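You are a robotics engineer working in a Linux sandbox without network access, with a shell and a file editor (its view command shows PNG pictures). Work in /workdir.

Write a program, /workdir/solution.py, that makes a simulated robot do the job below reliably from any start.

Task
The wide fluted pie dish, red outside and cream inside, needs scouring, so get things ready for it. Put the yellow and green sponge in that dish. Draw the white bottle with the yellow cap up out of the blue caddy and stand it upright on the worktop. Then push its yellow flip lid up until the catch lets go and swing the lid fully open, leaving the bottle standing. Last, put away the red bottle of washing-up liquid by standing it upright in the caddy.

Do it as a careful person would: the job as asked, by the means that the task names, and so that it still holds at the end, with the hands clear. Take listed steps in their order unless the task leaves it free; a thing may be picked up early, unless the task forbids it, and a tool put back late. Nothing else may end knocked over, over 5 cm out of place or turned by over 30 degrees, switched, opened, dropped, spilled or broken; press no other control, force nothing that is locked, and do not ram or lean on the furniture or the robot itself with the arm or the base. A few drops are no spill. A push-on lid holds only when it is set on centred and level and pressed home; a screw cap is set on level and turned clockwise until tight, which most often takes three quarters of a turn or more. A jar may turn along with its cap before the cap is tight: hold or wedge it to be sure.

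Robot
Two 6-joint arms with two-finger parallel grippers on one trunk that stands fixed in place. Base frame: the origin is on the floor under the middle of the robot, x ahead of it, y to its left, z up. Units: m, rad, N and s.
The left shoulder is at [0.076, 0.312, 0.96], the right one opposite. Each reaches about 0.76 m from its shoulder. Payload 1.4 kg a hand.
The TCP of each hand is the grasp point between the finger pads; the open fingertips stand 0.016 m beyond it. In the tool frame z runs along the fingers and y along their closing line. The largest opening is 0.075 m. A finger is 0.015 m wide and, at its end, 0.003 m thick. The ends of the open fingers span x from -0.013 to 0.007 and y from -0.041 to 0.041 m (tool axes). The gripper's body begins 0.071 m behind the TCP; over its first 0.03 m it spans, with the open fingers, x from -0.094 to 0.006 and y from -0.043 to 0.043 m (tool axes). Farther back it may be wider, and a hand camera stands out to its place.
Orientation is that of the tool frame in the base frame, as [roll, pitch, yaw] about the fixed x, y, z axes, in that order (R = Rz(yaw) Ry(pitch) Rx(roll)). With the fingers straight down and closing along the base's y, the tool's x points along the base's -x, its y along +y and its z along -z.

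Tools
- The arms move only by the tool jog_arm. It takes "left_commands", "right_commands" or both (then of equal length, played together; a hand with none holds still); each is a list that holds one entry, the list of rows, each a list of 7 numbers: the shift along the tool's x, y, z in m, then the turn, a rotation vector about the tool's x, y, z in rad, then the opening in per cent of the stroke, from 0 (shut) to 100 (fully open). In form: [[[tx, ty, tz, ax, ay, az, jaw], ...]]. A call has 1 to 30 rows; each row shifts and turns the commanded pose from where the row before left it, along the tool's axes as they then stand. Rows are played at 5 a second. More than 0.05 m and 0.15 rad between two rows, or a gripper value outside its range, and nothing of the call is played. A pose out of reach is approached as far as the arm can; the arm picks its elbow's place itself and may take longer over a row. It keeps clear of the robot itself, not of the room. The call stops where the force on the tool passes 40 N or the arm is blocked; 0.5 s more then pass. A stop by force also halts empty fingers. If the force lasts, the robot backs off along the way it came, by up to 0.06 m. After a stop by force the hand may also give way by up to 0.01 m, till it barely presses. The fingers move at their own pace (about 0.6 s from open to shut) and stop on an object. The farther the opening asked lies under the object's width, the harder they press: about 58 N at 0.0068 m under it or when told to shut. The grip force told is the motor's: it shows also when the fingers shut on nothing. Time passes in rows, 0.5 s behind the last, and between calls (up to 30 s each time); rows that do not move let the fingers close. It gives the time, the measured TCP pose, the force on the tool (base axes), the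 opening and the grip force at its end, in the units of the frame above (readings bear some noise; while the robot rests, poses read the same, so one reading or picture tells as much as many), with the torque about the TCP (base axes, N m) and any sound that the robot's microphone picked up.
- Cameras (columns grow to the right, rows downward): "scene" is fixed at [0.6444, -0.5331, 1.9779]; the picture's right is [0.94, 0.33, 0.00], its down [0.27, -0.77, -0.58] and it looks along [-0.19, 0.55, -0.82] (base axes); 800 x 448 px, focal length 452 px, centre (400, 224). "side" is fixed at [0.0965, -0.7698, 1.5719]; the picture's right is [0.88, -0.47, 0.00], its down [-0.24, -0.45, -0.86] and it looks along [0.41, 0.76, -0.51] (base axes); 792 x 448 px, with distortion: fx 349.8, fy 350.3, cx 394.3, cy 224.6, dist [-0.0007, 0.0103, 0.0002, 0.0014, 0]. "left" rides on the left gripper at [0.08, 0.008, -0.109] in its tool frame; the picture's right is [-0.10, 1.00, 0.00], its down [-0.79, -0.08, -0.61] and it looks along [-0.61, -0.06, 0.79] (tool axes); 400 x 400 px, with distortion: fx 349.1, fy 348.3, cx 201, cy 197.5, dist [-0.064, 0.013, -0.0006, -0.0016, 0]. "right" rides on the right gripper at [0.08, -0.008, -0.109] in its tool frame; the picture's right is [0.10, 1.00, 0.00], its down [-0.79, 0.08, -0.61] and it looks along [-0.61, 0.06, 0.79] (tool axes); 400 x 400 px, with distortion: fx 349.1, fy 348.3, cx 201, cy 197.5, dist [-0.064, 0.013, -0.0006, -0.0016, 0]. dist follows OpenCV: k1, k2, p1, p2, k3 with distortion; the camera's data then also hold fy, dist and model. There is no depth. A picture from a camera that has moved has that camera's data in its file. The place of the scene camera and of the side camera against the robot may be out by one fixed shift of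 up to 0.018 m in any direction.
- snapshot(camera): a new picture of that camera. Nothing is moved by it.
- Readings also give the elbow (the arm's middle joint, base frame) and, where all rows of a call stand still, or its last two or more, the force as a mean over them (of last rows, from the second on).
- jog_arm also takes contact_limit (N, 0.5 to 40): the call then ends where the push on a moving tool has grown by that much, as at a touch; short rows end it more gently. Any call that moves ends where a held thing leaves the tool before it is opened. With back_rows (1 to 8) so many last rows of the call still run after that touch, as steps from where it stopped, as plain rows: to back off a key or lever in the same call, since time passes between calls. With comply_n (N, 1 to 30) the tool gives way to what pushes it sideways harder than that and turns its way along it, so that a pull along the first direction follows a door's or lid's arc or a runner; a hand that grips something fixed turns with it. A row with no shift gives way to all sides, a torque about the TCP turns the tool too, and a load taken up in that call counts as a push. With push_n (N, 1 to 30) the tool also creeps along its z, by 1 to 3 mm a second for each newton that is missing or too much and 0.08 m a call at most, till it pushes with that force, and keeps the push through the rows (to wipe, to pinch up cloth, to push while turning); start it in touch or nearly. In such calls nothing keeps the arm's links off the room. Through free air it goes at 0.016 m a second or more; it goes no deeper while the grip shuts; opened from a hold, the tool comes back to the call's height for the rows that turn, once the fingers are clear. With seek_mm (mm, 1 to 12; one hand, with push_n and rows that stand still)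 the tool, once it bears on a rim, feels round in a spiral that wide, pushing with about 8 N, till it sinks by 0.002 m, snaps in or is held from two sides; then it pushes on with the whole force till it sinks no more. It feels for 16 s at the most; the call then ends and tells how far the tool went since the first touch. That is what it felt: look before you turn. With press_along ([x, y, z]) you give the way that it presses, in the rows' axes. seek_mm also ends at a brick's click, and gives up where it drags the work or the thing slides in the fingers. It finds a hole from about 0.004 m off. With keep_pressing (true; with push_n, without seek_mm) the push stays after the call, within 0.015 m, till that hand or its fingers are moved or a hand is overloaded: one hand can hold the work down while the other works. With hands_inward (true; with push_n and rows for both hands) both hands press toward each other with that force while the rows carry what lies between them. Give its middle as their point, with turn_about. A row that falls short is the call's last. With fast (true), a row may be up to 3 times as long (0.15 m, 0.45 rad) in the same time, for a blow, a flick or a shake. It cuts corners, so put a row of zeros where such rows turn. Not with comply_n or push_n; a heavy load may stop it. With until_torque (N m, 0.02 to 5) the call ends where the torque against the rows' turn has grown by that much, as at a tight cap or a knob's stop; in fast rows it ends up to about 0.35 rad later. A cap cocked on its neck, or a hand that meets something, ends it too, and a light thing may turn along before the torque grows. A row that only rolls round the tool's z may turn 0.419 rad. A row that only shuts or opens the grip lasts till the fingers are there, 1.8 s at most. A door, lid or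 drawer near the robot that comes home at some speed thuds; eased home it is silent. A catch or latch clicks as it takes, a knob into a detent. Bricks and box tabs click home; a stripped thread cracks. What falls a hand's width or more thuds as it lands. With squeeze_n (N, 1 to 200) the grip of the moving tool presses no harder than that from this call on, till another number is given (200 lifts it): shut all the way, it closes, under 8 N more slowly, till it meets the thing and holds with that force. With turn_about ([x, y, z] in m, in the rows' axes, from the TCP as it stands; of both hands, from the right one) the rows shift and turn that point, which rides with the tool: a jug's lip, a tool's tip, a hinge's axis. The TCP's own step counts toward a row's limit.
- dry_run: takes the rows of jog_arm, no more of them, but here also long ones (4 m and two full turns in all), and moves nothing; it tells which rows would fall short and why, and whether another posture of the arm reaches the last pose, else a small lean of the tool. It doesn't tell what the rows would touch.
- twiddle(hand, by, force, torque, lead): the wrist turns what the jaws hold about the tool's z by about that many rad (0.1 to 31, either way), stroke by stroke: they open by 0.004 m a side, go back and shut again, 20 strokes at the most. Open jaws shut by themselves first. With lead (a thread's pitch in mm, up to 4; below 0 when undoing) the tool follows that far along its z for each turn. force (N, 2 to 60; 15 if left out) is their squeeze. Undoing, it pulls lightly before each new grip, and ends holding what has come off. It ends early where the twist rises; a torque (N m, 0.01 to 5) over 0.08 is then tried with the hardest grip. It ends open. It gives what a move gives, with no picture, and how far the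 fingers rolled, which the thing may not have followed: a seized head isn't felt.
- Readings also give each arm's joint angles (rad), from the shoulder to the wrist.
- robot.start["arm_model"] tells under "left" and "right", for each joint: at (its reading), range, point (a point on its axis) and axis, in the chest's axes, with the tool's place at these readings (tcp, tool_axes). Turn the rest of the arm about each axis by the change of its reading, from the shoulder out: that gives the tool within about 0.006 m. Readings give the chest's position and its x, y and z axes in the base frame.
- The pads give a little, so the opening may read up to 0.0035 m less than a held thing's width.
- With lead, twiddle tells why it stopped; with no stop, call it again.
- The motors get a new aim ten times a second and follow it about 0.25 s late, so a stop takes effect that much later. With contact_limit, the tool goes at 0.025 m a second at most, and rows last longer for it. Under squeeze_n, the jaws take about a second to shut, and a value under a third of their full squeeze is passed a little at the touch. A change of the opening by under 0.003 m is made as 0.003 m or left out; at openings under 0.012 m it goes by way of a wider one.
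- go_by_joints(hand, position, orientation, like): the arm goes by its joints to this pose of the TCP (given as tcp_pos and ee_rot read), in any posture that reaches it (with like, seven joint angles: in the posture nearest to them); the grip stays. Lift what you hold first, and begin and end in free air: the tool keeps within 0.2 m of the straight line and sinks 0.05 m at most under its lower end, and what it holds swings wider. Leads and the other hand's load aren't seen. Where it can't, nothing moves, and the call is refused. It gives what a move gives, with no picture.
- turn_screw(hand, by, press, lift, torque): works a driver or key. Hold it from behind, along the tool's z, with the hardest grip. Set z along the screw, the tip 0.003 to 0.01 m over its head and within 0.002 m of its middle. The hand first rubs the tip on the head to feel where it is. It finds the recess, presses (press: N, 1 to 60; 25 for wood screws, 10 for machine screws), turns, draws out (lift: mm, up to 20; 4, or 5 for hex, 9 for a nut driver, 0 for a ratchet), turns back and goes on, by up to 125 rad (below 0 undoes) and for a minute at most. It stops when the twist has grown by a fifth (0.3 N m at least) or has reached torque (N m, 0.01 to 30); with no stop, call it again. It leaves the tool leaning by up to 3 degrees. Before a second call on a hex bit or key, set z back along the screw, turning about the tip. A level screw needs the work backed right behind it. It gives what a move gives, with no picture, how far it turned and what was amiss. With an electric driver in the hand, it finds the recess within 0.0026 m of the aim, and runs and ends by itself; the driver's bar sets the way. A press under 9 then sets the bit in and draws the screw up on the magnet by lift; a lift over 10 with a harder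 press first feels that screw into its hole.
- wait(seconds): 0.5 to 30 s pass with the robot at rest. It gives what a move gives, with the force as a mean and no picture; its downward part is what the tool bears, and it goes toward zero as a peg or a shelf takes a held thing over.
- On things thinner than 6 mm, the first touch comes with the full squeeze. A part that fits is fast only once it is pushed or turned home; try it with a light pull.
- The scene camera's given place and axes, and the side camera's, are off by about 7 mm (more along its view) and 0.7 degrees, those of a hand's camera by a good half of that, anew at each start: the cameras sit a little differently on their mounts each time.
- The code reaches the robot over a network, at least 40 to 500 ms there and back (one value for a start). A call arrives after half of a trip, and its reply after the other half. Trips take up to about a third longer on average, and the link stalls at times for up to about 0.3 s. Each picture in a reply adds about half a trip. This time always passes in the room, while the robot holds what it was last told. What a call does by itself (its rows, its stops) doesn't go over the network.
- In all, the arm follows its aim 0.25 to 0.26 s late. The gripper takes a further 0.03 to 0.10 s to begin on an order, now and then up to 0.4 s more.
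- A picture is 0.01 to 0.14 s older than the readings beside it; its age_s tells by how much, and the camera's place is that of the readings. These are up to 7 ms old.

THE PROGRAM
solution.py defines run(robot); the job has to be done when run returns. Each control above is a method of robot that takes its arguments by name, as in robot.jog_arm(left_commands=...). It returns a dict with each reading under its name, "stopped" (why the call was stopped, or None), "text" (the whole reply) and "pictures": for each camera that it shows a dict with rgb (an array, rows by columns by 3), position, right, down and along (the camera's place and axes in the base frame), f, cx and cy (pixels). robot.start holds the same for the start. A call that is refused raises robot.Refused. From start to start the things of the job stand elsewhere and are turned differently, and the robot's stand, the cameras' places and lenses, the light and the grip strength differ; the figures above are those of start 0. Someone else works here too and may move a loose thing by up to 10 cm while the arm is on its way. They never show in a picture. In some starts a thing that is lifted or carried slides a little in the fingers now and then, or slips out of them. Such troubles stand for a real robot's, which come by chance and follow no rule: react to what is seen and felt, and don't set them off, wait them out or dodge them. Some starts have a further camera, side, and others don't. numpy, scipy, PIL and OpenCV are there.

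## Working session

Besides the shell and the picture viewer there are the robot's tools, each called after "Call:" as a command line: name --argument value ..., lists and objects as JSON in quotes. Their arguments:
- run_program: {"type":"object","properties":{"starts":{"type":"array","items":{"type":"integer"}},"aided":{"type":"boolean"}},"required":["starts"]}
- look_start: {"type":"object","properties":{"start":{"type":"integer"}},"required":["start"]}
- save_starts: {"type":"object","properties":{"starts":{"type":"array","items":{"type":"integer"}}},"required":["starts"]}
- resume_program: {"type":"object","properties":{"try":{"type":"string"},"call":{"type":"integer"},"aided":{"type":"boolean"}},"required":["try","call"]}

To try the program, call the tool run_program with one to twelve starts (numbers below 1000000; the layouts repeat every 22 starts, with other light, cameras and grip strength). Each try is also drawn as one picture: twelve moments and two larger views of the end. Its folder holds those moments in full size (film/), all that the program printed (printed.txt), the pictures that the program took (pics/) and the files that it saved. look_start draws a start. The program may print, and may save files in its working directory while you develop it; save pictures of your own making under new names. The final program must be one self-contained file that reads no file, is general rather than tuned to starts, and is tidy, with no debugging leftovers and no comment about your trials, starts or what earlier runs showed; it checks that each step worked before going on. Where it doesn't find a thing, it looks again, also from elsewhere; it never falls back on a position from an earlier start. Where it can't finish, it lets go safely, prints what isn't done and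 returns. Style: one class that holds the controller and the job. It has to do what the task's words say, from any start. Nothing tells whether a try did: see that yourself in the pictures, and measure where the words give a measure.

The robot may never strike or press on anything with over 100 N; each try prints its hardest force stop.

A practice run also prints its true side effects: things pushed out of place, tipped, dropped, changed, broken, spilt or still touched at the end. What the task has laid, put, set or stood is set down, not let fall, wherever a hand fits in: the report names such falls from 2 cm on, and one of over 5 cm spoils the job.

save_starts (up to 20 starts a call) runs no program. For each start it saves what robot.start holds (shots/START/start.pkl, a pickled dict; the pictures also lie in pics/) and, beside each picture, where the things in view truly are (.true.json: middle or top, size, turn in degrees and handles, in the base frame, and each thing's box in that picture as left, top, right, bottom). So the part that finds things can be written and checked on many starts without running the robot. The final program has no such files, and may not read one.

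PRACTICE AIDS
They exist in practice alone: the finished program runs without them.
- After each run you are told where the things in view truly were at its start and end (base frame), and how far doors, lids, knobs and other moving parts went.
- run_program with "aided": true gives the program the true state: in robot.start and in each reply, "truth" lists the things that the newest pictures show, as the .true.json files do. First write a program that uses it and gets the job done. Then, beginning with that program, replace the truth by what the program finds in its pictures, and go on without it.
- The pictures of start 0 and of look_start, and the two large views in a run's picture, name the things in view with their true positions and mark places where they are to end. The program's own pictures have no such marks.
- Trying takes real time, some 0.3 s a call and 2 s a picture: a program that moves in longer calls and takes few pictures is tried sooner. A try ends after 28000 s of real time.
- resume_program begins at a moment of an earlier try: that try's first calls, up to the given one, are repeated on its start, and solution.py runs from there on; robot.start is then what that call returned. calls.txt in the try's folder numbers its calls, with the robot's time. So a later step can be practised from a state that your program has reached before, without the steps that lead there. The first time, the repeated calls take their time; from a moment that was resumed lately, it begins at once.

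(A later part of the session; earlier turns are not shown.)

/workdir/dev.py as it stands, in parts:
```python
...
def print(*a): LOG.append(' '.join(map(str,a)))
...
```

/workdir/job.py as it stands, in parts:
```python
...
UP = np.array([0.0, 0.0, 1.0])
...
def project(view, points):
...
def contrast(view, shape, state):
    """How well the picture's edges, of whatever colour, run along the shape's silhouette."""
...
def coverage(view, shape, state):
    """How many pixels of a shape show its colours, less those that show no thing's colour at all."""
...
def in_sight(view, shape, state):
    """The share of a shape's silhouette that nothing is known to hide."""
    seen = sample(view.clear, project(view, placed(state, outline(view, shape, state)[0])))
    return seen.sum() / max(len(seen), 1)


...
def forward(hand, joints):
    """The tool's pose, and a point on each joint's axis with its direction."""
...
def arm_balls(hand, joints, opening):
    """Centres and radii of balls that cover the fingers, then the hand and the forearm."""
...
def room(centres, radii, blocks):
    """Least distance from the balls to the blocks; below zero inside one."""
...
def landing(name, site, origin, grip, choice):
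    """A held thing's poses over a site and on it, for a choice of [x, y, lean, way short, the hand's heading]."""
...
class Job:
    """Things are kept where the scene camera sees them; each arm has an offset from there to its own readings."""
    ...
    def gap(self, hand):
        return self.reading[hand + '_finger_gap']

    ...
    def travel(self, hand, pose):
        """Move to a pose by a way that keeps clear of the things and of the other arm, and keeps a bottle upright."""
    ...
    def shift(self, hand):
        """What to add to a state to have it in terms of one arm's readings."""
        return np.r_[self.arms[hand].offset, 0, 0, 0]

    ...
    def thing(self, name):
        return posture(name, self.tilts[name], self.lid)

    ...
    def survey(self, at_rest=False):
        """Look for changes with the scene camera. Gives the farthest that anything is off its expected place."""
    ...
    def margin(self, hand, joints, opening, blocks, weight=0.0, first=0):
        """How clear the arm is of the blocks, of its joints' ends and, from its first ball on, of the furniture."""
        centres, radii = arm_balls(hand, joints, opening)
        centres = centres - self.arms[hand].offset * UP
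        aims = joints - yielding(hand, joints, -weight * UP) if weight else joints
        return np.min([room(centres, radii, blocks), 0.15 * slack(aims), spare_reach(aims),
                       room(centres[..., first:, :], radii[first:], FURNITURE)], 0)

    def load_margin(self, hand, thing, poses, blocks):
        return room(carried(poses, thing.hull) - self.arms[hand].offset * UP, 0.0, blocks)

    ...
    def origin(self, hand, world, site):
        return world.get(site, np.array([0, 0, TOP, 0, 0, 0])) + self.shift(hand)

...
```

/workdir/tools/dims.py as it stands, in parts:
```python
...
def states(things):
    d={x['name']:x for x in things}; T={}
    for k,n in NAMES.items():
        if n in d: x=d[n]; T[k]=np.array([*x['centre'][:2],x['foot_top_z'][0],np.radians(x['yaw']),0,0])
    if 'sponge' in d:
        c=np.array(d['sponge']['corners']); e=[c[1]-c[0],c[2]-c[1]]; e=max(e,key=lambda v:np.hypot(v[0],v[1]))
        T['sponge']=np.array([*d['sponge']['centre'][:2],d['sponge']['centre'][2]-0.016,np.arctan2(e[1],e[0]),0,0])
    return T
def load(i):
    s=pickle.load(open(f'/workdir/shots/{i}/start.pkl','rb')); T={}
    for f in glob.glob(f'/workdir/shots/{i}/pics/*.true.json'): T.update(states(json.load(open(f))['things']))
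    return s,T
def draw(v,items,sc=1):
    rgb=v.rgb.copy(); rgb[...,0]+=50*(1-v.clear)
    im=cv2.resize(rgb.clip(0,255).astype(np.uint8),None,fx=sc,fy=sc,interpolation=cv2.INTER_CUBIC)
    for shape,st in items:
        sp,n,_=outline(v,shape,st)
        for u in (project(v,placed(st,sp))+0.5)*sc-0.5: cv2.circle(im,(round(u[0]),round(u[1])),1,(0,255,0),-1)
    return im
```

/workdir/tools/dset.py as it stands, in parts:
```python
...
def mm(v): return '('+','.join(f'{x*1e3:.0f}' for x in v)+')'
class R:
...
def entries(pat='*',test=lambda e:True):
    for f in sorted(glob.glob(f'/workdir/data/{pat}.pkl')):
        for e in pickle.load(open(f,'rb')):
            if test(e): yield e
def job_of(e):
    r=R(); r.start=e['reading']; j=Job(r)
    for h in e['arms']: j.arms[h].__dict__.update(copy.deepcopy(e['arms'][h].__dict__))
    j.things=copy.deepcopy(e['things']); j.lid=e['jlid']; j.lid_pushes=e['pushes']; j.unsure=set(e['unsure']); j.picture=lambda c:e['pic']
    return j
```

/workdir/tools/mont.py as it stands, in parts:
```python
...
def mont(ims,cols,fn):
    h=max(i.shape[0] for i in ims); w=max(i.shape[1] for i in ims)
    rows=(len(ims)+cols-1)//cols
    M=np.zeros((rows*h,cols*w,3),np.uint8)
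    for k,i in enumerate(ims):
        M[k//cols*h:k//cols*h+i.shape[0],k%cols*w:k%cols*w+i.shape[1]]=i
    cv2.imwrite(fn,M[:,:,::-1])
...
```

```bash
cd /workdir; cat tools/show.sh; tools/show.sh 038_start44 50 106 230
```

```text
#!/bin/bash
# show.sh RUN LO HI : printed lines between two call numbers
awk -v lo=$2 -v hi=$3 'match($0,/^\[[0-9]+\]/){n=substr($0,2,RLENGTH-2)+0} n>=lo&&n<=hi' $(ls /workdir/runs/$1/log.txt /workdir/runs/$1*/log.txt /workdir/runs/$1*/printed.txt 2>/dev/null | sort -t/ -k5 -s | head -1) | cut -c1-${4:-200}
[50] 119.5 L set_down>line p=(448,-68,1116) hp=0,8 e=(-0,-1,-0) 0.1d aim=(-0,2,58) w=6.7 gap=39.0
[51] 120.5 L set_down>lower>line p=(452,-64,1114) hp=1,6 e=(3,2,20) 2.8d aim=(3,-2,8) w=6.7 gap=39.0
[52] 122.4 L set_down>lower>line p=(447,-67,1114) hp=0,8 e=(-1,-0,-0) 0.4d aim=(-1,-1,6) w=6.7 gap=39.0
[53] 123.9 L jaws (0.075,) gap=75.0 force=0.0 e=(-1,-1,4)
[54] 126.5 L set_down>let_go>line p=(361,-67,1123) hp=1,8 e=(2,0,-3) 1.0d aim=(-4,2,3) w=0.0 gap=75.0
[55] sight L white bottle (0.434,-0.067,0.920,-61) reach 0.025 lean [-3.6  1.3] sup 0.62  offset (-4,0,-3) vs true (5,6,-3) -0
[56] 133.8 L set_down>let_go>park>travel>swing p=(275,302,1181) hp=0,30 e=(-5,2,1) 0.3d aim=(-0,-1,-4) w=0.0 gap=75.0
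[57] survey 12 unsure ['red bottle'] w(0.427,-0.070,0.923,-61)(-2,3) r(0.457,-0.242,0.923,-47)(-2,7) c(0.557,0.244,0.923,-90)(-4,4) d(0.660,-0.093,0.923,-90)(-2,6) s(0.655,-0.099,0.931,19)(-5,10)
      TRUE d(0.662,-0.099,0.923,-92) c(0.561,0.240,0.923,-90) w(0.429,-0.073,0.923,-61) r(0.459,-0.249,0.923,-48) s(0.660,-0.109,0.930,-166) tilts [] lid -0.0
[57] look_for red bottle
[58] 143.1 R take_stock>look_for>travel>swing p=(323,-301,1179) hp=-0,35 e=(3,-1,-1) 0.3d aim=(-2,0,2) w=0.0 gap=74.8
[60] 148.0 R take_stock>look_for>park>travel>swing p=(279,-299,1178) hp=1,30 e=(-1,1,-2) 0.5d aim=(-2,1,-1) w=0.0 gap=74.8
[60] found (0.436,-0.240,0.926,-104) 0 true (0.459,-0.249,0.923,-48)
Next: open the flip lid
  choice [0.13  0.049 0.179] margin 22
[61] 153.3 L open_lid>close_in>travel>swing p=(360,44,1057) hp=-61,3 e=(2,-2,1) 0.4d aim=(-3,-0,-3) w=0.0 gap=75.0
[62] survey 0 unsure [] w(0.427,-0.070,0.923,-61)(-2,3) r(0.436,-0.240,0.923,-104)(-23,9) c(0.557,0.244,0.923,-90)(-4,4) d(0.660,-0.093,0.923,-90)(-2,6) s(0.655,-0.099,0.931,19)(-5,10)
      TRUE d(0.662,-0.099,0.923,-92) c(0.561,0.240,0.923,-90) w(0.429,-0.073,0.923,-61) r(0.459,-0.249,0.923,-48) s(0.660,-0.109,0.930,-166) tilts [] lid -0.0
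[63] sight L white bottle (0.432,-0.068,0.909,-59) reach 0.06 lean [-2.5  4.5] sup 0.51  offset (6,2,-14) vs true (3,5,-14) 2
[64] 157.6 L open_lid>close_in>line p=(392,4,1046) hp=-60,2 e=(2,1,3) 0.7d aim=(1,-3,3) w=0.0 gap=75.0
[65] sight L white bottle (0.433,-0.068,0.909,-61) reach 0.025 lean [-3.1  4.3] sup 0.44  offset (6,2,-14) vs true (4,5,-14) -0
[66] 161.6 L open_lid>close_in>line p=(429,-61,1039) hp=-61,3 e=(-0,1,0) 0.4d aim=(1,-3,-1) w=0.0 gap=75.0
[67] 163.3 L jaws (0, 200) gap=45.0 force=57.9 e=(-0,-0,1)
[68] 165.1 R jaws (0,) gap=0.0 force=44.1 e=(-1,1,-4)
[69] 169.1 R open_lid>travel>swing p=(361,-131,1125) hp=39,1 e=(1,0,-3) 0.9d aim=(-2,1,-2) w=0.0 gap=0.0
[70] sight R white bottle (0.435,-0.073,0.921,-62) reach 0.05 lean [1.2 1.8] sup 0.79  offset (8,-3,-2) vs true (5,0,-2) -1
[71] 172.4 R open_lid>pop_lid>line p=(393,-98,1120) hp=39,0 e=(1,-0,0) 0.5d aim=(0,1,4) w=0.0 gap=0.0
[72] sight R white bottle (0.436,-0.073,0.921,-63) reach 0.012 lean [1.1 1.6] sup 0.44  offset (9,-3,-2) vs true (6,0,-2) -2
[73] 175.7 R open_lid>pop_lid>line p=(406,-92,1119) hp=39,0 e=(0,-1,-1) 0.4d aim=(2,2,4) w=0.0 gap=0.0
[74] 180.6 R open_lid>pop_lid p=(400,-94,1204) hp=40,-15 e=(-7,-3,79) 16.1d aim=(-4,0,9) w=0.0 gap=0.0
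[75] 182.2 R open_lid>pop_lid>line p=(373,-115,1205) hp=40,-16 e=(0,1,0) 0.5d aim=(-3,-1,-1) w=0.0 gap=0.0
[76] 184.5 R open_lid>line p=(376,-109,1130) hp=40,-0 e=(2,-0,-1) 0.3d aim=(-2,1,-5) w=0.0 gap=0.0
[77] sight R white bottle (0.437,-0.072,0.920,-62) reach 0.012 lean [0.7 2.6] sup 0.79 lid 40/39.8 offset (10,-2,-3) vs true (6,-0,-3) -1
[78] 189.0 R open_lid>swing_lid>line p=(404,-93,1142) hp=40,10 e=(0,-1,0) 0.4d aim=(-1,2,0) w=0.0 gap=0.0
[79] 193.6 R open_lid>swing_lid p=(464,-58,1151) hp=39,24 e=(-2,-0,12) 1.4d aim=(1,2,-14) w=0.0 gap=0.0
[80] 195.7 R open_lid>swing_lid>line p=(434,-75,1181) hp=40,25 e=(0,1,-2) 0.5d aim=(-5,-1,7) w=0.0 gap=0.0
[81] 198.2 R open_lid>swing_lid>line p=(388,-101,1162) hp=40,-0 e=(-0,-0,2) 0.5d aim=(-4,-1,1) w=0.0 gap=0.0
[82] 199.8 R open_lid>line p=(377,-108,1131) hp=40,-0 e=(1,-0,0) 0.5d aim=(-5,-0,2) w=0.0 gap=0.0
[83] sight R white bottle (0.439,-0.074,0.921,-62) reach 0.012 lean [0.5 2.9] sup 0.72 lid 150/150.0 offset (12,-4,-2) vs true (8,-1,-2) -1
[84] 203.6 R open_lid>line p=(351,-125,1142) hp=39,-1 e=(-0,-0,1) 0.6d aim=(-4,0,-3) w=0.0 gap=0.0
[85] 207.5 R open_lid>park>travel>swing p=(277,-299,1179) hp=-0,30 e=(-3,1,-1) 0.4d aim=(-4,-3,3) w=0.0 gap=0.0
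[86] 209.4 R jaws (0.075,) gap=75.0 force=0.0 e=(-4,-1,-0)
[87] 211.0 L jaws (0.075,) gap=75.0 force=0.1 e=(1,-1,1)
[88] 213.3 L open_lid>let_go>line p=(382,14,1041) hp=-62,3 e=(-4,-3,-2) 0.9d aim=(-2,2,-2) w=0.0 gap=75.0
[89] 218.3 L open_lid>let_go>park>travel>swing p=(279,299,1183) hp=-0,30 e=(-1,-1,3) 0.5d aim=(-1,2,1) w=0.0 gap=75.0
[90] survey 2 unsure [] w(0.428,-0.069,0.923,-61)(-2,4) r(0.436,-0.240,0.923,-104)(-23,9) c(0.557,0.244,0.923,-90)(-4,4) d(0.660,-0.093,0.923,-90)(-2,6) s(0.655,-0.099,0.931,19)(-5,10)
      TRUE d(0.662,-0.099,0.923,-92) c(0.561,0.240,0.923,-90) w(0.430,-0.073,0.923,-61) r(0.459,-0.249,0.923,-48) s(0.660,-0.109,0.930,-166) tilts [] lid 150.0
Next: stand the red bottle in the caddy
  plan (('red bottle', 'left', 'caddy'),) [-0.624  0.039  0.     0.    -0.002 -0.065  0.     0.    -0.16 ] margin 30 cost 0.59
[91] 228.3 L pick_up>close_in>travel>swing p=(367,-182,1110) hp=-36,2 e=(1,2,2) 0.5d aim=(-1,-3,-7) w=0.0 gap=75.0
[92] survey 22 unsure [] w(0.428,-0.069,0.923,-61)(-2,4) r(0.457,-0.242,0.923,-46)(-2,7) c(0.557,0.244,0.923,-90)(-4,4) d(0.660,-0.093,0.923,-90)(-2,6) s(0.655,-0.099,0.931,19)(-5,10)
      TRUE d(0.662,-0.099,0.923,-92) c(0.561,0.240,0.923,-90) w(0.430,-0.073,0.923,-61) r(0.459,-0.249,0.923,-48) s(0.660,-0.109,0.930,-166) tilts [] lid 150.0
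[93] sight L red bottle (0.468,-0.247,0.918,-44) reach 0.06 lean [-4.   1.7] sup 0.67  offset (11,-5,-5) vs true (9,2,-5) 4
[94] 233.3 L pick_up>close_in>line p=(431,-222,1116) hp=-36,2 e=(-3,-0,1) 0.2d aim=(3,-2,-4) w=0.0 gap=75.0
[95] sight L red bottle (0.468,-0.245,0.918,-44) reach 0.025 lean [-3.9  1.7] sup 0.54  offset (10,-3,-5) vs true (9,4,-5) 4
[96] 237.0 L pick_up>close_in>line p=(468,-247,1116) hp=-36,2 e=(-1,-1,2) 0.3d aim=(3,-1,-6) w=0.0 gap=75.0
[97] 238.7 L jaws (0, 200) gap=29.6 force=57.8 e=(-1,-1,2)
[98] 239.7 L pick_up>line p=(467,-243,1150) hp=-36,1 e=(-2,2,11) 1.0d aim=(1,0,52) w=5.0 gap=29.6
[99] 240.8 L pick_up>line p=(470,-247,1150) hp=-36,3 e=(1,-2,-9) 0.7d aim=(-1,4,67) w=5.0 gap=29.6
  follow off 1 offset (10,-3,-5)
[100] survey 1 unsure ['red bottle'] w(0.428,-0.069,0.923,-61)(-2,4) r(0.457,-0.241,0.923,-44)(-3,9) c(0.557,0.244,0.923,-90)(-4,4) d(0.660,-0.093,0.923,-90)(-2,6) s(0.655,-0.099,0.931,19)(-5,10)
      TRUE d(0.662,-0.099,0.923,-92) c(0.561,0.240,0.923,-90) w(0.430,-0.073,0.923,-61) r(0.460,-0.250,0.953,-48) s(0.660,-0.109,0.930,-166) tilts [('washi', 1)] lid 150.0
  replan (('red bottle', 'left', 'caddy'),) [-0.133  0.165  0.     0.    -0.    -0.063  0.001  0.    -0.325] margin 23 cost 0.84
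  [101] MOVED cream cleaner (78,39,-26) 54
  [102] MOVED cream cleaner (2,24,-54) 90
  !! 102 heard click
[105] 248.7 L set_down>travel>swing p=(508,242,1263) hp=-18,3 e=(3,2,-5) 1.2d aim=(-10,-2,56) w=5.2 gap=29.6
  follow off 0 offset (10,-3,-5)
[106] survey 0 unsure ['red bottle'] w(0.428,-0.069,0.923,-61)(-82,-59) r(0.493,0.246,0.927,-27)(-5,3) c(0.557,0.244,0.923,-90)(-4,-2) d(0.660,-0.093,0.923,-90)(-6,8) s(0.655,-0.099,0.931,19)(-9,13)
      TRUE d(0.666,-0.101,0.923,-92) c(0.561,0.246,0.923,-89) w(0.510,-0.010,0.921,-67) r(0.498,0.243,1.074,-30) s(0.664,-0.112,0.930,-168) tilts [('cream', 90), ('washi', 1)] lid 0.0
```

```bash
cd /workdir; cat tools/raw.py; sed -n 95,110p runs/038_start44/calls.txt | cut -c1-300; python3 tools/raw.py 038_start44 99 106; tools/show.sh 038_start46 84 118 230
```

```text
import pickle,sys,glob,numpy as np
run,lo,hi,h=sys.argv[1],int(sys.argv[2]),int(sys.argv[3]),sys.argv[4]; names=sys.argv[5:]
for n,r in pickle.load(open(glob.glob(f'/workdir/runs/{run}*')[0]+'/log.pkl','rb')):
    if lo<=n<=hi and h+'_tcp_pos' in r:
        t=r.get('truth'); t=(t['things'] if isinstance(t,dict) else t) or []
        print(n,r['time'],r[h+'_tcp_pos'],r[h+'_ft_force'],r[h+'_finger_gap'],r[h+'_grasp_force'],*[(x['name'][:6],x['centre'],x.get('tilt'),x.get('now')) for x in t if any(k in x['name'] for k in names)],[l for l in r['text'].split('\n') if 'sound' in l.lower() or 'heard' in l.lower()])
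95 233.5 s snapshot
96 237.0 s jog_arm
97 238.7 s jog_arm
98 239.7 s go_by_joints
99 240.8 s go_by_joints
100 241.0 s snapshot
101 244.3 s go_by_joints
102 245.4 s go_by_joints
103 246.5 s go_by_joints
104 247.7 s go_by_joints
105 248.7 s go_by_joints
106 248.9 s snapshot
107 250.6 s go_by_joints
108 251.7 s go_by_joints
109 252.9 s go_by_joints
110 253.8 s go_by_joints
[84] sight L white bottle (0.462,-0.107,0.923,-60) reach 0.06 lean [0.3 0.6] sup 0.62  offset (18,-13,0) vs true (3,-0,0) 0
[85] 207.5 L open_lid>close_in>line p=(422,-34,1056) hp=-60,2 e=(1,2,-0) 0.2d aim=(2,-4,1) w=0.0 gap=75.1
[86] sight L white bottle (0.462,-0.108,0.923,-60) reach 0.025 lean [0.3 0.5] sup 0.51  offset (18,-13,0) vs true (3,-1,0) 0
[87] 211.6 L open_lid>close_in>line p=(460,-101,1053) hp=-60,2 e=(2,-1,-1) 0.3d aim=(-0,-3,-2) w=0.0 gap=75.1
[88] 213.2 L jaws (0, 200) gap=44.9 force=55.9 e=(1,-2,-1)
[89] 215.0 R jaws (0,) gap=0.0 force=41.6 e=(-4,-3,3)
[90] 219.1 R open_lid>travel>swing p=(376,-146,1124) hp=44,0 e=(-0,0,-0) 0.5d aim=(-0,1,-3) w=0.0 gap=0.0
[91] sight R white bottle (0.463,-0.104,0.917,-60) reach 0.05 lean [-0.2  1.7] sup 0.69  offset (19,-10,-6) vs true (3,2,-6) 0
[92] 222.5 R open_lid>pop_lid>line p=(422,-132,1112) hp=44,1 e=(0,-1,-4) 0.9d aim=(2,1,2) w=0.0 gap=0.0
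[93] 223.7 R open_lid>pop_lid>settle p=(422,-130,1114) hp=44,0 e=(0,1,-2) 0.6d aim=(-0,1,3) w=0.0 gap=0.0
[94] 224.9 R open_lid>pop_lid>settle p=(422,-129,1116) hp=44,-0 e=(-0,2,0) 0.4d aim=(-2,-0,7) w=0.0 gap=0.0
[95] sight R white bottle (0.465,-0.106,0.918,-61) reach 0.012 lean [-0.1  1.2] sup 0.54  offset (20,-11,-5) vs true (5,0,-5) -1
[96] 228.0 R open_lid>pop_lid>line p=(435,-126,1115) hp=43,0 e=(-1,-1,-2) 0.6d aim=(3,1,3) w=0.0 gap=0.0
[97] 233.1 R open_lid>pop_lid p=(430,-123,1189) hp=45,-12 e=(-7,1,67) 13.4d aim=(-1,-1,2) w=0.0 gap=0.0
[98] 234.7 R open_lid>pop_lid>line p=(402,-145,1192) hp=45,-12 e=(-2,3,3) 0.6d aim=(-2,-1,-3) w=0.0 gap=0.0
[99] 236.9 R open_lid>line p=(404,-144,1130) hp=44,-0 e=(-1,-0,2) 0.3d aim=(1,0,-7) w=0.0 gap=0.0
[100] sight R white bottle (0.465,-0.106,0.918,-58) reach 0.012 lean [-0.4  0.7] sup 0.68 lid 40/43.6 offset (20,-12,-5) vs true (4,0,-5) 1
[101] 241.4 R open_lid>swing_lid>line p=(432,-129,1137) hp=44,11 e=(-1,-2,-2) 0.5d aim=(2,2,-1) w=0.0 gap=0.0
[102] 246.0 R open_lid>swing_lid p=(493,-90,1147) hp=44,23 e=(-0,1,12) 2.0d aim=(2,1,-16) w=0.0 gap=0.0
[103] 248.2 R open_lid>swing_lid>line p=(459,-106,1180) hp=45,25 e=(-3,4,1) 0.4d aim=(-2,-2,6) w=0.0 gap=0.0
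[104] 250.6 R open_lid>swing_lid>line p=(417,-135,1161) hp=45,-0 e=(-1,2,3) 0.5d aim=(-1,-2,-0) w=0.0 gap=0.0
[105] 252.3 R open_lid>line p=(404,-145,1129) hp=45,-0 e=(-1,-1,1) 0.2d aim=(-1,0,0) w=0.0 gap=0.0
[106] sight R white bottle (0.466,-0.107,0.917,-58) reach 0.012 lean [-0.6  2.6] sup 0.67 lid 150/150.0 offset (22,-13,-6) vs true (5,-1,-6) 1
[107] 255.9 R open_lid>line p=(380,-160,1136) hp=45,0 e=(-0,0,-2) 0.3d aim=(-1,-1,-2) w=0.0 gap=0.0
[108] 260.0 R open_lid>park>travel>swing p=(279,-300,1182) hp=0,30 e=(-1,0,2) 0.2d aim=(-2,-1,1) w=0.0 gap=0.0
[109] 261.8 R jaws (0.075,) gap=74.5 force=0.0 e=(-1,0,2)
[110] 263.4 L jaws (0.075,) gap=75.1 force=0.0 e=(2,-2,-2)
[111] 266.0 L open_lid>let_go>line p=(410,-30,1058) hp=-60,2 e=(-3,-6,0) 0.7d aim=(-1,3,3) w=0.0 gap=75.1
[112] 271.0 L open_lid>let_go>park>travel>swing p=(281,299,1185) hp=-0,29 e=(1,-1,5) 1.0d aim=(-5,2,0) w=0.0 gap=75.1
[113] survey 86 unsure [] w(0.479,-0.016,0.923,-31)/90(19,91) r(0.482,-0.299,0.923,-25)(-10,9) c(0.580,0.208,0.923,-88)(-20,20) d(0.657,-0.173,0.923,-90)(-16,17) s(0.643,-0.157,0.931,-177)(-9,16)
      TRUE d(0.673,-0.190,0.923,-123) c(0.600,0.188,0.923,-90) w(0.460,-0.107,0.923,-59) r(0.492,-0.308,0.923,-19) s(0.652,-0.173,0.930,-178) tilts [] lid 150.0
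Next: stand the white bottle up again
  choice [ 1.071  1.527 -0.001 -1.047  0.028] margin -92
  choice [ 1.023  0.763  0.285 -0.091  0.073] margin 9
  [114] MOVED cream cleaner (62,50,-53) 73
  !! 114 heard click
[114] 280.3 R stand_up>close_in>travel>swing p=(475,-89,1009) hp=57,42 e=(11,1,10) 2.8d aim=(-7,1,-11) w=0.0 gap=74.5
  [115] MOVED cream cleaner (6,7,-27) 90
[115] survey 121 unsure [] w(0.598,0.007,0.923,-31)/90(70,57) r(0.482,-0.299,0.923,-25)(-10,9) c(0.580,0.208,0.923,-88)(-21,18) d(0.657,-0.173,0.923,-90)(-16,17) s(0.643,-0.157,0.931,-177)(-9,16)
      TRUE d(0.673,-0.190,0.923,-123) c(0.601,0.190,0.923,-89) w(0.528,-0.050,0.921,-64) r(0.492,-0.308,0.923,-19) s(0.652,-0.173,0.930,-178) tilts [('cream', 90)] lid 0.0
Trouble: something has been moved
[117] 283.9 R jaws (0.075,) gap=74.5 force=0.0 e=(-1,-1,-1)
[118] 286.3 R recover>let_go>line p=(438,-147,1070) hp=56,41 e=(1,-1,1) 0.5d aim=(-1,-1,8) w=0.0 gap=74.5Traceback (most recent call last):
  File "/workdir/tools/raw.py", line 2, in <module>
    run,lo,hi,h=sys.argv[1],int(sys.argv[2]),int(sys.argv[3]),sys.argv[4]; names=sys.argv[5:]
                                                              ~~~~~~~~^^^
IndexError: list index out of range
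```

View /workdir/runs/038_start44/film.png

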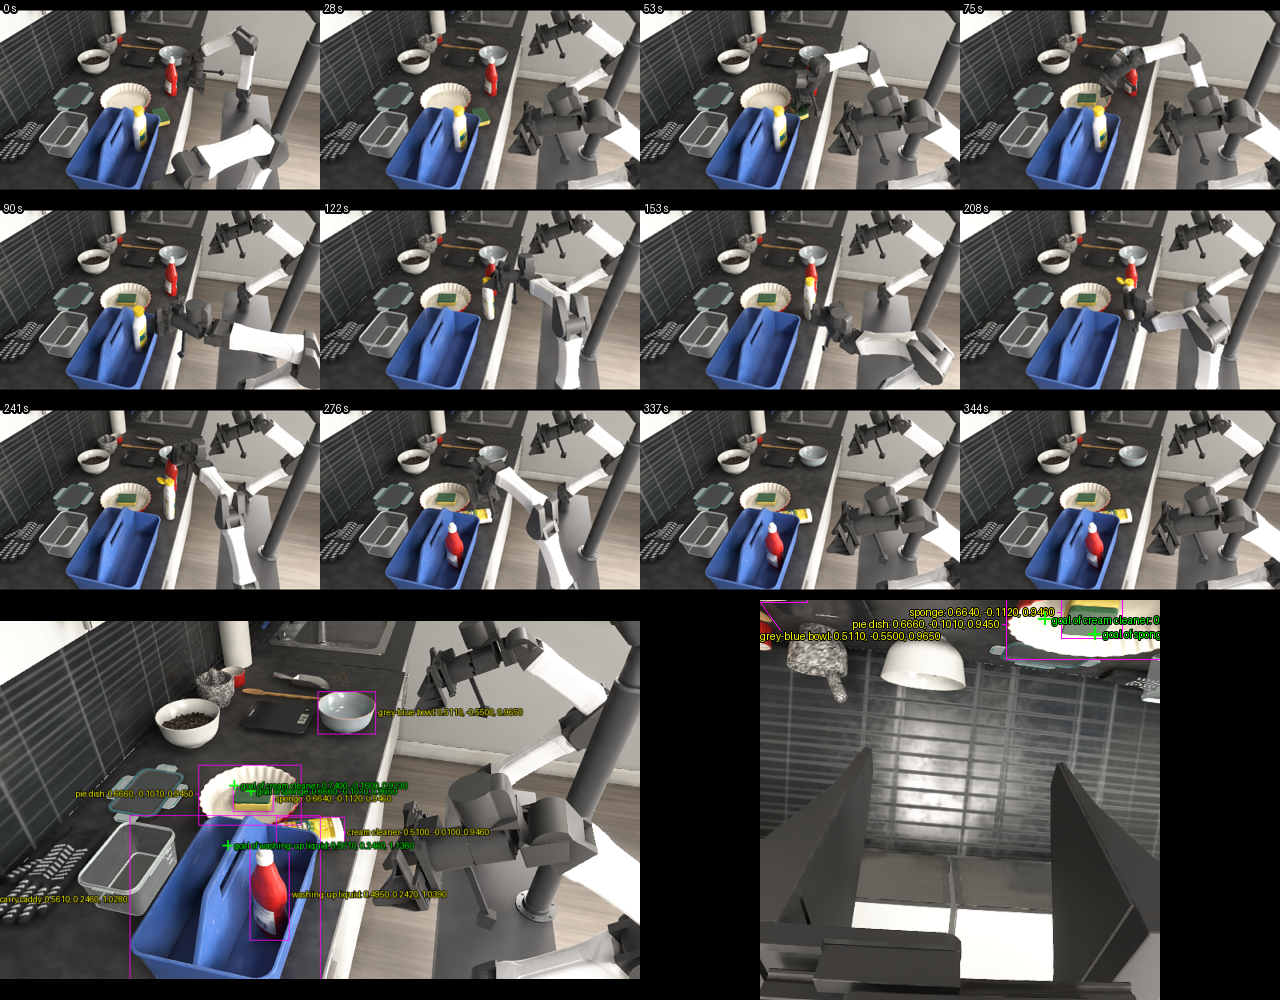

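```bash
cd /workdir; python3 tools/raw.py 038_start44 97 106 left cream washing; cat tools/dset.py; ls tools
```

```text
97 238.7 [0.4681, -0.2467, 1.1163] [-2.1, 2.0, 0.7] 0.0296 57.8 ('cream ', [0.43, -0.073, 1.026], 0, None) ('cream ', [0.464, -0.054, 1.137], None, 150.0) ('washin', [0.459, -0.249, 1.036], 0, None) []
98 239.7 [0.4673, -0.2434, 1.15] [-8.3, 12.5, -10.1] 0.0296 57.6 ('cream ', [0.43, -0.073, 1.026], 0, None) ('cream ', [0.464, -0.054, 1.137], None, 150.0) ('washin', [0.458, -0.248, 1.067], 1, None) []
99 240.8 [0.4698, -0.2474, 1.1496] [-5.6, 7.7, -8.6] 0.0296 57.9 ('cream ', [0.43, -0.073, 1.026], 0, None) ('cream ', [0.464, -0.054, 1.137], None, 150.0) ('washin', [0.46, -0.25, 1.066], 1, None) []
101 244.3 [0.5007, -0.0484, 1.3517] [-2.6, 4.0, -7.5] 0.0296 58.1 ('cream ', [0.508, -0.034, 1.0], 54, None) ('cream ', [0.61, 0.014, 1.033], None, 150.0) ('washin', [0.51, -0.061, 1.276], 15, None) []
102 245.4 [0.4931, 0.0299, 1.3818] [-0.8, 0.7, -7.3] 0.0296 58.2 ('cream ', [0.51, -0.01, 0.946], 90, None) ('cream ', [0.609, 0.033, 0.946], None, 0.0) ('washin', [0.504, 0.017, 1.307], 16, None) ['heard: click']
103 246.5 [0.4499, 0.1033, 1.3057] [4.8, -3.8, 2.3] 0.0296 58.6 ('cream ', [0.51, -0.01, 0.946], 90, None) ('cream ', [0.609, 0.033, 0.946], None, 0.0) ('washin', [0.438, 0.1, 1.229], 3, None) []
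104 247.7 [0.5014, 0.1989, 1.2701] [1.3, -0.3, -5.1] 0.0296 57.7 ('cream ', [0.51, -0.01, 0.946], 90, None) ('cream ', [0.609, 0.033, 0.946], None, 0.0) ('washin', [0.491, 0.201, 1.194], 2, None) []
105 248.7 [0.508, 0.2418, 1.2634] [0.1, -0.6, -5.1] 0.0296 57.8 ('cream ', [0.51, -0.01, 0.946], 90, None) ('cream ', [0.609, 0.033, 0.946], None, 0.0) ('washin', [0.498, 0.243, 1.187], 1, None) []
from dims import *
import job
import copy,os,re
def mm(v): return '('+','.join(f'{x*1e3:.0f}' for x in v)+')'
class R:
    class Refused(Exception): pass
def entries(pat='*',test=lambda e:True):
    for f in sorted(glob.glob(f'/workdir/data/{pat}.pkl')):
        for e in pickle.load(open(f,'rb')):
            if test(e): yield e
def job_of(e):
    r=R(); r.start=e['reading']; j=Job(r)
    for h in e['arms']: j.arms[h].__dict__.update(copy.deepcopy(e['arms'][h].__dict__))
    j.things=copy.deepcopy(e['things']); j.lid=e['jlid']; j.lid_pushes=e['pushes']; j.unsure=set(e['unsure']); j.picture=lambda c:e['pic']
    return j
__pycache__
build.py
cam.py
cover.py
dbg.py
devsol.sh
dims.py
dset.py
ed.py
feas.py
fo.py
he.py
held.py
kin.py
lay.py
lf.py
lf2.py
lid2.py
lids.py
m2.py
mkset.py
mock.py
mock2.py
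mock3.py
mont.py
nudges.py
p1.py
p2.py
pics.py
raw.py
rc.py
reach.py
replay.py
rs.py
rs_old.py
rv.py
s1.py
s2.py
sag.py
sc.py
show.sh
sights.py
sp.py
spc.py
summ.py
sv.py
sv2.py
svp.py
t1.py
t2.py
t3.py
t4.py
t5.py
t6.py
t7.py
t8.py
top.py
```

```bash
cd /workdir; cat > tools/tv.py <<'EOF'
"""tv.py RUN CALL: redo the travel of set_down from a saved state and print the margins along the path"""
from dset import *
run,k=sys.argv[1],int(sys.argv[2])
S=pickle.load(open(glob.glob(f'/workdir/runs/{run}*')[0]+'/states.pkl','rb'))
def job_at(k):
    old=copy.deepcopy(S[k]); r=R(); r.start=old['reading']; j=Job(r); j.__dict__.update(old); return j
j=job_at(k); hand=[h for h,a in j.arms.items() if a.holds][0]; arm=j.arms[hand]
plan=j.plan(*j.legs); name,_,site=j.legs[0]; print(plan.choice.round(3))
hover,end=landing(name,site,j.origin(hand,j.things,site),arm.grip,plan.choice[4:9])
def swing(hand,*post,step=0.11):
    c=np.array([arm.goal,*post]); J=np.vstack([np.linspace(a,b,12)[:-1] for a,b in zip(c,c[1:])]+[c[-1:]])
    blocks=j.blocks(hand,j.things,name); load=forward(hand,J)[0]@np.linalg.inv(arm.grip)
    w=[(j.things['white bottle']+j.shift(hand),b) for b in j.thing('white bottle').blocks]
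    for q,l,m1,m2,m3 in zip(J,load,j.margin(hand,J,j.gap(hand),blocks,arm.model[12]),j.load_margin(hand,j.thing(name),load,blocks),room(*arm_balls(hand,J,j.gap(hand)),w)):
        print(q.round(2),mm(forward(hand,q)[0][:3,3]),'foot',mm(l[:3,3]),f'arm {m1*1e3:.0f} load {m2*1e3:.0f} arm-white {m3*1e3:.0f}')
j.swing=swing; j.travel(hand,hover@arm.grip)
EOF
cd tools; python3 tv.py 038_start44 100
```

```text
[-0.133  0.165  0.     0.    -0.    -0.063  0.001  0.    -0.325]
[-1.01  0.8   0.73  0.08  0.39 -0.09] (469,-246,1159) foot (468,-245,963) arm 14 load 99 arm-white 67
[-0.98  0.75  0.76  0.08  0.39 -0.08] (479,-224,1184) foot (482,-226,988) arm 15 load 80 arm-white 58
[-0.95  0.69  0.78  0.08  0.38 -0.08] (488,-201,1208) foot (495,-207,1012) arm 17 load 69 arm-white 42
[-0.92  0.63  0.81  0.08  0.38 -0.07] (495,-177,1231) foot (507,-187,1035) arm 19 load 56 arm-white 23
[-0.89  0.58  0.83  0.08  0.38 -0.06] (501,-152,1253) foot (517,-165,1059) arm 19 load 45 arm-white 16
[-0.86  0.52  0.86  0.08  0.38 -0.05] (505,-127,1275) foot (525,-143,1081) arm 22 load 34 arm-white 25
[-0.83  0.47  0.88  0.08  0.38 -0.05] (507,-102,1296) foot (533,-120,1103) arm 24 load 25 arm-white 34
[-0.8   0.41  0.91  0.08  0.38 -0.04] (507,-76,1317) foot (538,-97,1124) arm 26 load 24 arm-white 46
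[-0.77  0.36  0.93  0.08  0.37 -0.03] (506,-50,1336) foot (542,-73,1145) arm 28 load 23 arm-white 64
[-0.74  0.3   0.96  0.08  0.37 -0.03] (503,-24,1354) foot (545,-48,1164) arm 30 load 24 arm-white 85
[-0.71  0.25  0.98  0.08  0.37 -0.02] (499,1,1372) foot (546,-24,1184) arm 32 load 37 arm-white 108
[-0.68  0.19  1.01  0.08  0.37 -0.01] (492,27,1389) foot (545,1,1202) arm 35 load 59 arm-white 131
[-0.66  0.16  1.03  0.11  0.35 -0.02] (490,34,1383) foot (539,10,1195) arm 37 load 59 arm-white 135
[-0.65  0.14  1.06  0.15  0.32 -0.03] (488,40,1377) foot (531,19,1187) arm 40 load 60 arm-white 141
[-0.63  0.11  1.08  0.18  0.3  -0.04] (485,47,1371) foot (523,28,1180) arm 43 load 59 arm-white 146
[-0.62  0.08  1.11  0.21  0.28 -0.05] (481,54,1364) foot (515,37,1172) arm 45 load 60 arm-white 152
[-0.6   0.06  1.14  0.24  0.25 -0.06] (477,60,1358) foot (505,45,1164) arm 48 load 63 arm-white 159
[-0.59  0.03  1.16  0.27  0.23 -0.07] (473,67,1351) foot (496,54,1157) arm 51 load 68 arm-white 166
[-0.57  0.    1.19  0.31  0.21 -0.08] (469,74,1344) foot (485,62,1149) arm 54 load 73 arm-white 174
[-0.56 -0.02  1.22  0.34  0.18 -0.09] (464,80,1336) foot (475,70,1141) arm 57 load 77 arm-white 182
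[-0.54 -0.05  1.24  0.37  0.16 -0.1 ] (458,87,1328) foot (463,78,1133) arm 60 load 83 arm-white 190
[-0.53 -0.08  1.27  0.4   0.14 -0.11] (452,93,1321) foot (451,86,1125) arm 63 load 86 arm-white 189
[-0.51 -0.1   1.3   0.43  0.12 -0.12] (446,100,1313) foot (439,94,1117) arm 67 load 80 arm-white 186
[-0.46 -0.11  1.32  0.41  0.08 -0.12] (454,111,1309) foot (447,105,1113) arm 70 load 77 arm-white 189
[-0.42 -0.11  1.34  0.39  0.04 -0.11] (462,122,1305) foot (456,117,1109) arm 72 load 73 arm-white 194
[-0.37 -0.11  1.36  0.37 -0.   -0.11] (469,134,1301) foot (463,129,1105) arm 75 load 65 arm-white 200
[-0.33 -0.11  1.38  0.35 -0.04 -0.1 ] (476,146,1297) foot (471,142,1101) arm 78 load 57 arm-white 206
[-0.28 -0.12  1.41  0.33 -0.08 -0.09] (482,159,1293) foot (477,155,1097) arm 81 load 51 arm-white 214
[-0.24 -0.12  1.43  0.31 -0.12 -0.09] (487,172,1289) foot (483,169,1093) arm 84 load 45 arm-white 223
[-0.19 -0.12  1.45  0.29 -0.16 -0.08] (492,185,1285) foot (489,183,1089) arm 87 load 39 arm-white 232
[-0.15 -0.12  1.47  0.27 -0.2  -0.08] (497,198,1281) foot (493,197,1085) arm 91 load 34 arm-white 242
[-0.1  -0.13  1.49  0.25 -0.24 -0.07] (500,212,1276) foot (498,211,1081) arm 94 load 30 arm-white 253
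[-0.06 -0.13  1.52  0.23 -0.28 -0.07] (503,226,1272) foot (501,226,1076) arm 97 load 26 arm-white 263
[-0.01 -0.13  1.54  0.21 -0.31 -0.06] (505,240,1268) foot (504,241,1072) arm 100 load 23 arm-white 274
```

```bash
cd /workdir/tools; export OMP_NUM_THREADS=1; python3 mkset.py ../runs/038* | tail -3; cat svp.py; cat sv.py; cat mkset.py; ls ../runs/038_start46/pics | sed -n 1,200p | tr '\n' ' '
```

```text
038_start49 45
038_start50 32
038_start51 32
"""svp.py run:call ... : draw what find gives for every thing"""
from dset import *
ims=[]
for a in sys.argv[2:]:
    run,c=a.split(':'); e=next(entries(run,lambda e:e['call']==int(c)))
    j=job_of(e); j.shown=copy.deepcopy(e.get('shown')) or {n:(v.copy(),0) for n,v in j.things.items() if n not in j.unsure}
    of=job.find; got=[]
    def f2(v,th,g,*a):
        r=of(v,th,g,*a)
        if th.name==sys.argv[1] and r is not None: got.append((v,th,r))
        return r
    job.find=f2; j.survey(False); job.find=of
    v,th,r=got[0]; im=draw(v,[(th.shape,r)],3); u=project(v,r[:3]+0.08*UP)*3; x,y=int(np.clip(u[0]-400,0,1600)),int(np.clip(u[1]-350,0,644))
    ims.append(im[y:y+700,x:x+800]); print(a,r,e['T'].get(th.name))
mont(ims,2,'/workdir/view/p.png')
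"""sv.py [pat]: redo the surveys of the data set; prints what looks wrong"""
from dset import *
TN={'white bottle':'cream cleaner','red bottle':'washing-up liquid'}
of=job.find
def f2(v,th,g,*a):
    r=of(v,th,g,*a); got.setdefault(th.name,[]).append((th.tilt,None if r is None else round(float(coverage(v,th.shape,r))))); return r
job.find=f2; n_=0
for pat in sys.argv[1:]:
  for e in entries(pat,lambda e:e['cam']=='scene'):
    j=job_of(e); T=e['T']; held=[a.holds for a in j.arms.values() if a.holds]; got={}; n_+=1
    j.shown=copy.deepcopy(e.get('shown')) or {n:(v.copy(),0) for n,v in j.things.items() if n not in j.unsure}; j.tilts.update(e.get('tilts',{})); old=copy.deepcopy(j.things); un=set(j.unsure)
    rest=not held and all(j.pose(h)[0,3]<0.3 for h in BASE)
    t=time.time(); ch=j.survey(rest); t=time.time()-t
    if not T: continue
    ref=np.median([(j.things[n]-T[n])[:2] for n in j.things if n in T],0); o=[]
    for n in THINGS:
        if n in held: continue
        tt=e['truth'].get(TN.get(n,n),{}).get('tilt') or 0
        if n in j.unsure: o.append(f'{n} UNSURE {got[n]}')
        elif j.tilts[n] or tt>10: o.append(f'{n} tilt {j.tilts[n]} true {tt} {j.things[n].round(3)} {got[n]}')
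        elif n in T and np.linalg.norm((j.things[n]-T[n])[:2]-ref)>0.025: o.append(f'{n} OFF {mm((j.things[n]-T[n])[:2]-ref)} {got[n]}')
        elif n in old and n not in un and distance(old[n],j.things[n])>0: o.append(f'{n} moved {mm((j.things[n]-old[n])[:2])} err {mm((j.things[n]-T[n])[:2]-ref)}')
        elif len(got[n])>1 or got[n][0][1] is None: o.append(f'{n[0]}:{got[n]}')
    if o: print(e['run'],e['call'],held,f'{t:.0f}s',*o,flush=True)
print(n_)
"""mkset.py RUN...: store the hand sightings and scene pictures of dev runs under data/"""
from replay import *
os.makedirs('/workdir/data',exist_ok=True)
for d in sys.argv[1:]:
    run=os.path.basename(d.rstrip('/'))
    if not os.path.exists(f'/workdir/runs/{run}/log.pkl') or os.path.exists(f'/workdir/data/{run}.pkl'): continue
    lf=f'/workdir/runs/{run}/log.txt'; txt=open(lf if os.path.exists(lf) else f'/workdir/runs/{run}/printed.txt').read()
    what={int(a):(b,r) for a,b,r in re.findall(r'\[(\d+)\] sight \w (white bottle|red bottle|sponge|caddy|dish)(.*)',txt)}
    out=[]
    try:
        for c,cam,j,T,lid in shots(run):
            p=j.picture(cam)
            e=dict(run=run,call=c,cam=cam,pic=p,T=T,lid=lid,things=dict(j.things),reading={k:v for k,v in j.reading.items() if k not in('pictures','truth','text')},
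                   arms=j.arms,jlid=j.lid,pushes=j.lid_pushes,unsure=set(j.unsure),truth=j.truth,shown=j.shown,tilts=j.tilts,usual=j.usual_offset)
            if c in what:
                e['name']=what[c][0]; e['reach']=float((re.findall(r'reach ([0-9.]+)',what[c][1]) or [0.04])[0]); e['old']=what[c][1]
            out.append(e)
    except Exception as x: print(run,'failed',repr(x)); continue
    pickle.dump(out,open(f'/workdir/data/{run}.pkl','wb')); print(run,len(out))
000_left.json 000_left.png 000_right.json 000_right.png 000_scene.json 000_scene.png 000_side.json 000_side.png 007_scene.json 007_scene.png 010_right.json 010_right.png 013_scene.json 013_scene.png 016_scene.json 016_scene.png 017_right.json 017_right.png 020_right.json 020_right.png 026_scene.json 026_scene.png 028_scene.json 028_scene.png 037_right.json 037_right.png 040_scene.json 040_scene.png 043_scene.json 043_scene.png 044_right.json 044_right.png 046_right.json 046_right.png 053_scene.json 053_scene.png 055_scene.json 055_scene.png 065_right.json 065_right.png 068_scene.json 068_scene.png 070_scene.json 070_scene.png 071_left.json 071_left.png 073_left.json 073_left.png 080_scene.json 080_scene.png 087_scene.json 087_scene.png 096_left.json 096_left.png 098_scene.json 098_scene.png 100_scene.json 100_scene.png 101_left.json 101_left.png 103_left.json 103_left.png 109_right.json 109_right.png 113_right.json 113_right.png 119_right.json 119_right.png 126_right.json 126_right.png 135_scene.json 135_scene.png 137_scene.json 137_scene.png 145_scene.json 145_scene.png 147_scene.json 147_scene.png 148_right.json 148_right.png 150_right.json 150_right.png 155_scene.json 155_scene.png 163_scene.json 163_scene.png 168_scene.json 168_scene.png 177_right.json 177_right.png 180_scene.json 180_scene.png 182_scene.json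 182_scene.png 190_scene.json 190_scene.png 
```

```bash
cd /workdir/tools; export OMP_NUM_THREADS=1; cat > svq.py <<'EOF'
"""svq.py NAME run:call ... : print and draw every find of a thing in an at-rest survey"""
from dset import *
ims=[]
for a in sys.argv[2:]:
    run,c=a.split(':'); e=next(entries(run,lambda e:e['call']==int(c)))
    j=job_of(e); j.shown=copy.deepcopy(e.get('shown')) or {n:(v.copy(),0) for n,v in j.things.items() if n not in j.unsure}
    of,os_,ofit=job.find,job.search,job.fit; got=[]; last={}
    def s2(*a):
        r=os_(*a); last['score']=r[0]; return r
    def fit2(*a):
        r=ofit(*a); last['fit']=r; return r
    def f2(v,th,g,*a):
        r=of(v,th,g,*a)
        if th.name==sys.argv[1]:
            s=last['fit'][0]; got.append((v,th,s)); print('  tilt',th.tilt,'reach',a,s[:4].round(3),f"score {last['score']:.2f} sup {last['fit'][1]:.2f} sight {in_sight(v,th.shape,s):.2f} cov {coverage(v,th.shape,s):.0f} contrast {contrast(v,th.shape,s):.1f}",r is not None)
        return r
    print(a,'guess',j.things[sys.argv[1]][:4].round(3),'true',e['T'].get(sys.argv[1]))
    job.find,job.search,job.fit=f2,s2,fit2; j.survey(True); job.find,job.search,job.fit=of,os_,ofit
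    for v,th,r in got:
        im=draw(v,[(th.shape,r)],3); u=project(v,got[0][2][:3]+0.08*UP)*3; x,y=int(np.clip(u[0]-250,0,1900)),int(np.clip(u[1]-250,0,844))
        ims.append(im[y:y+500,x:x+500])
mont(ims,4,'/workdir/view/p.png')
EOF
python3 svq.py 'white bottle' 038_start46:113 021_start14:142
```

```text
038_start46:113 guess [ 0.444 -0.094  0.923 -1.036] true [ 0.46   -0.107   0.923  -1.0297  0.      0.    ]
  tilt 0 reach (0.12,) [ 0.408 -0.123  0.923 -1.036] score 0.41 sup 0.68 sight 1.00 cov -332 contrast 5.5 True
  tilt 0 reach (0.26,) [ 0.408 -0.123  0.923 -1.036] score 0.40 sup 0.68 sight 1.00 cov -332 contrast 5.5 True
  tilt 90 reach (0.26,) [ 0.479 -0.016  0.923 -0.548] score 0.62 sup 0.90 sight 1.00 cov 339 contrast 7.1 True
  tilt -90 reach (0.26,) [ 0.486 -0.012  0.923 -0.467] score 0.58 sup 0.89 sight 1.00 cov -249 contrast 8.1 True
021_start14:142 guess [ 0.438 -0.149  0.923 -1.158] true [ 0.415  -0.163   0.923  -1.8675  0.      0.    ]
  tilt 0 reach (0.12,) [ 0.459 -0.178  0.923 -1.158] score 0.32 sup 0.43 sight 1.00 cov 375 contrast 7.9 True
  tilt 0 reach (0.26,) [ 0.459 -0.178  0.923 -1.158] score 0.29 sup 0.70 sight 0.90 cov 455 contrast 8.2 True
  tilt 90 reach (0.26,) [ 0.467 -0.269  0.923 -2.499] score 0.66 sup 1.00 sight 1.00 cov -1050 contrast 6.9 True
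  tilt -90 reach (0.26,) [ 0.515 -0.29   0.923 -2.553] score 0.55 sup 1.00 sight 1.00 cov 604 contrast 9.4 True
```

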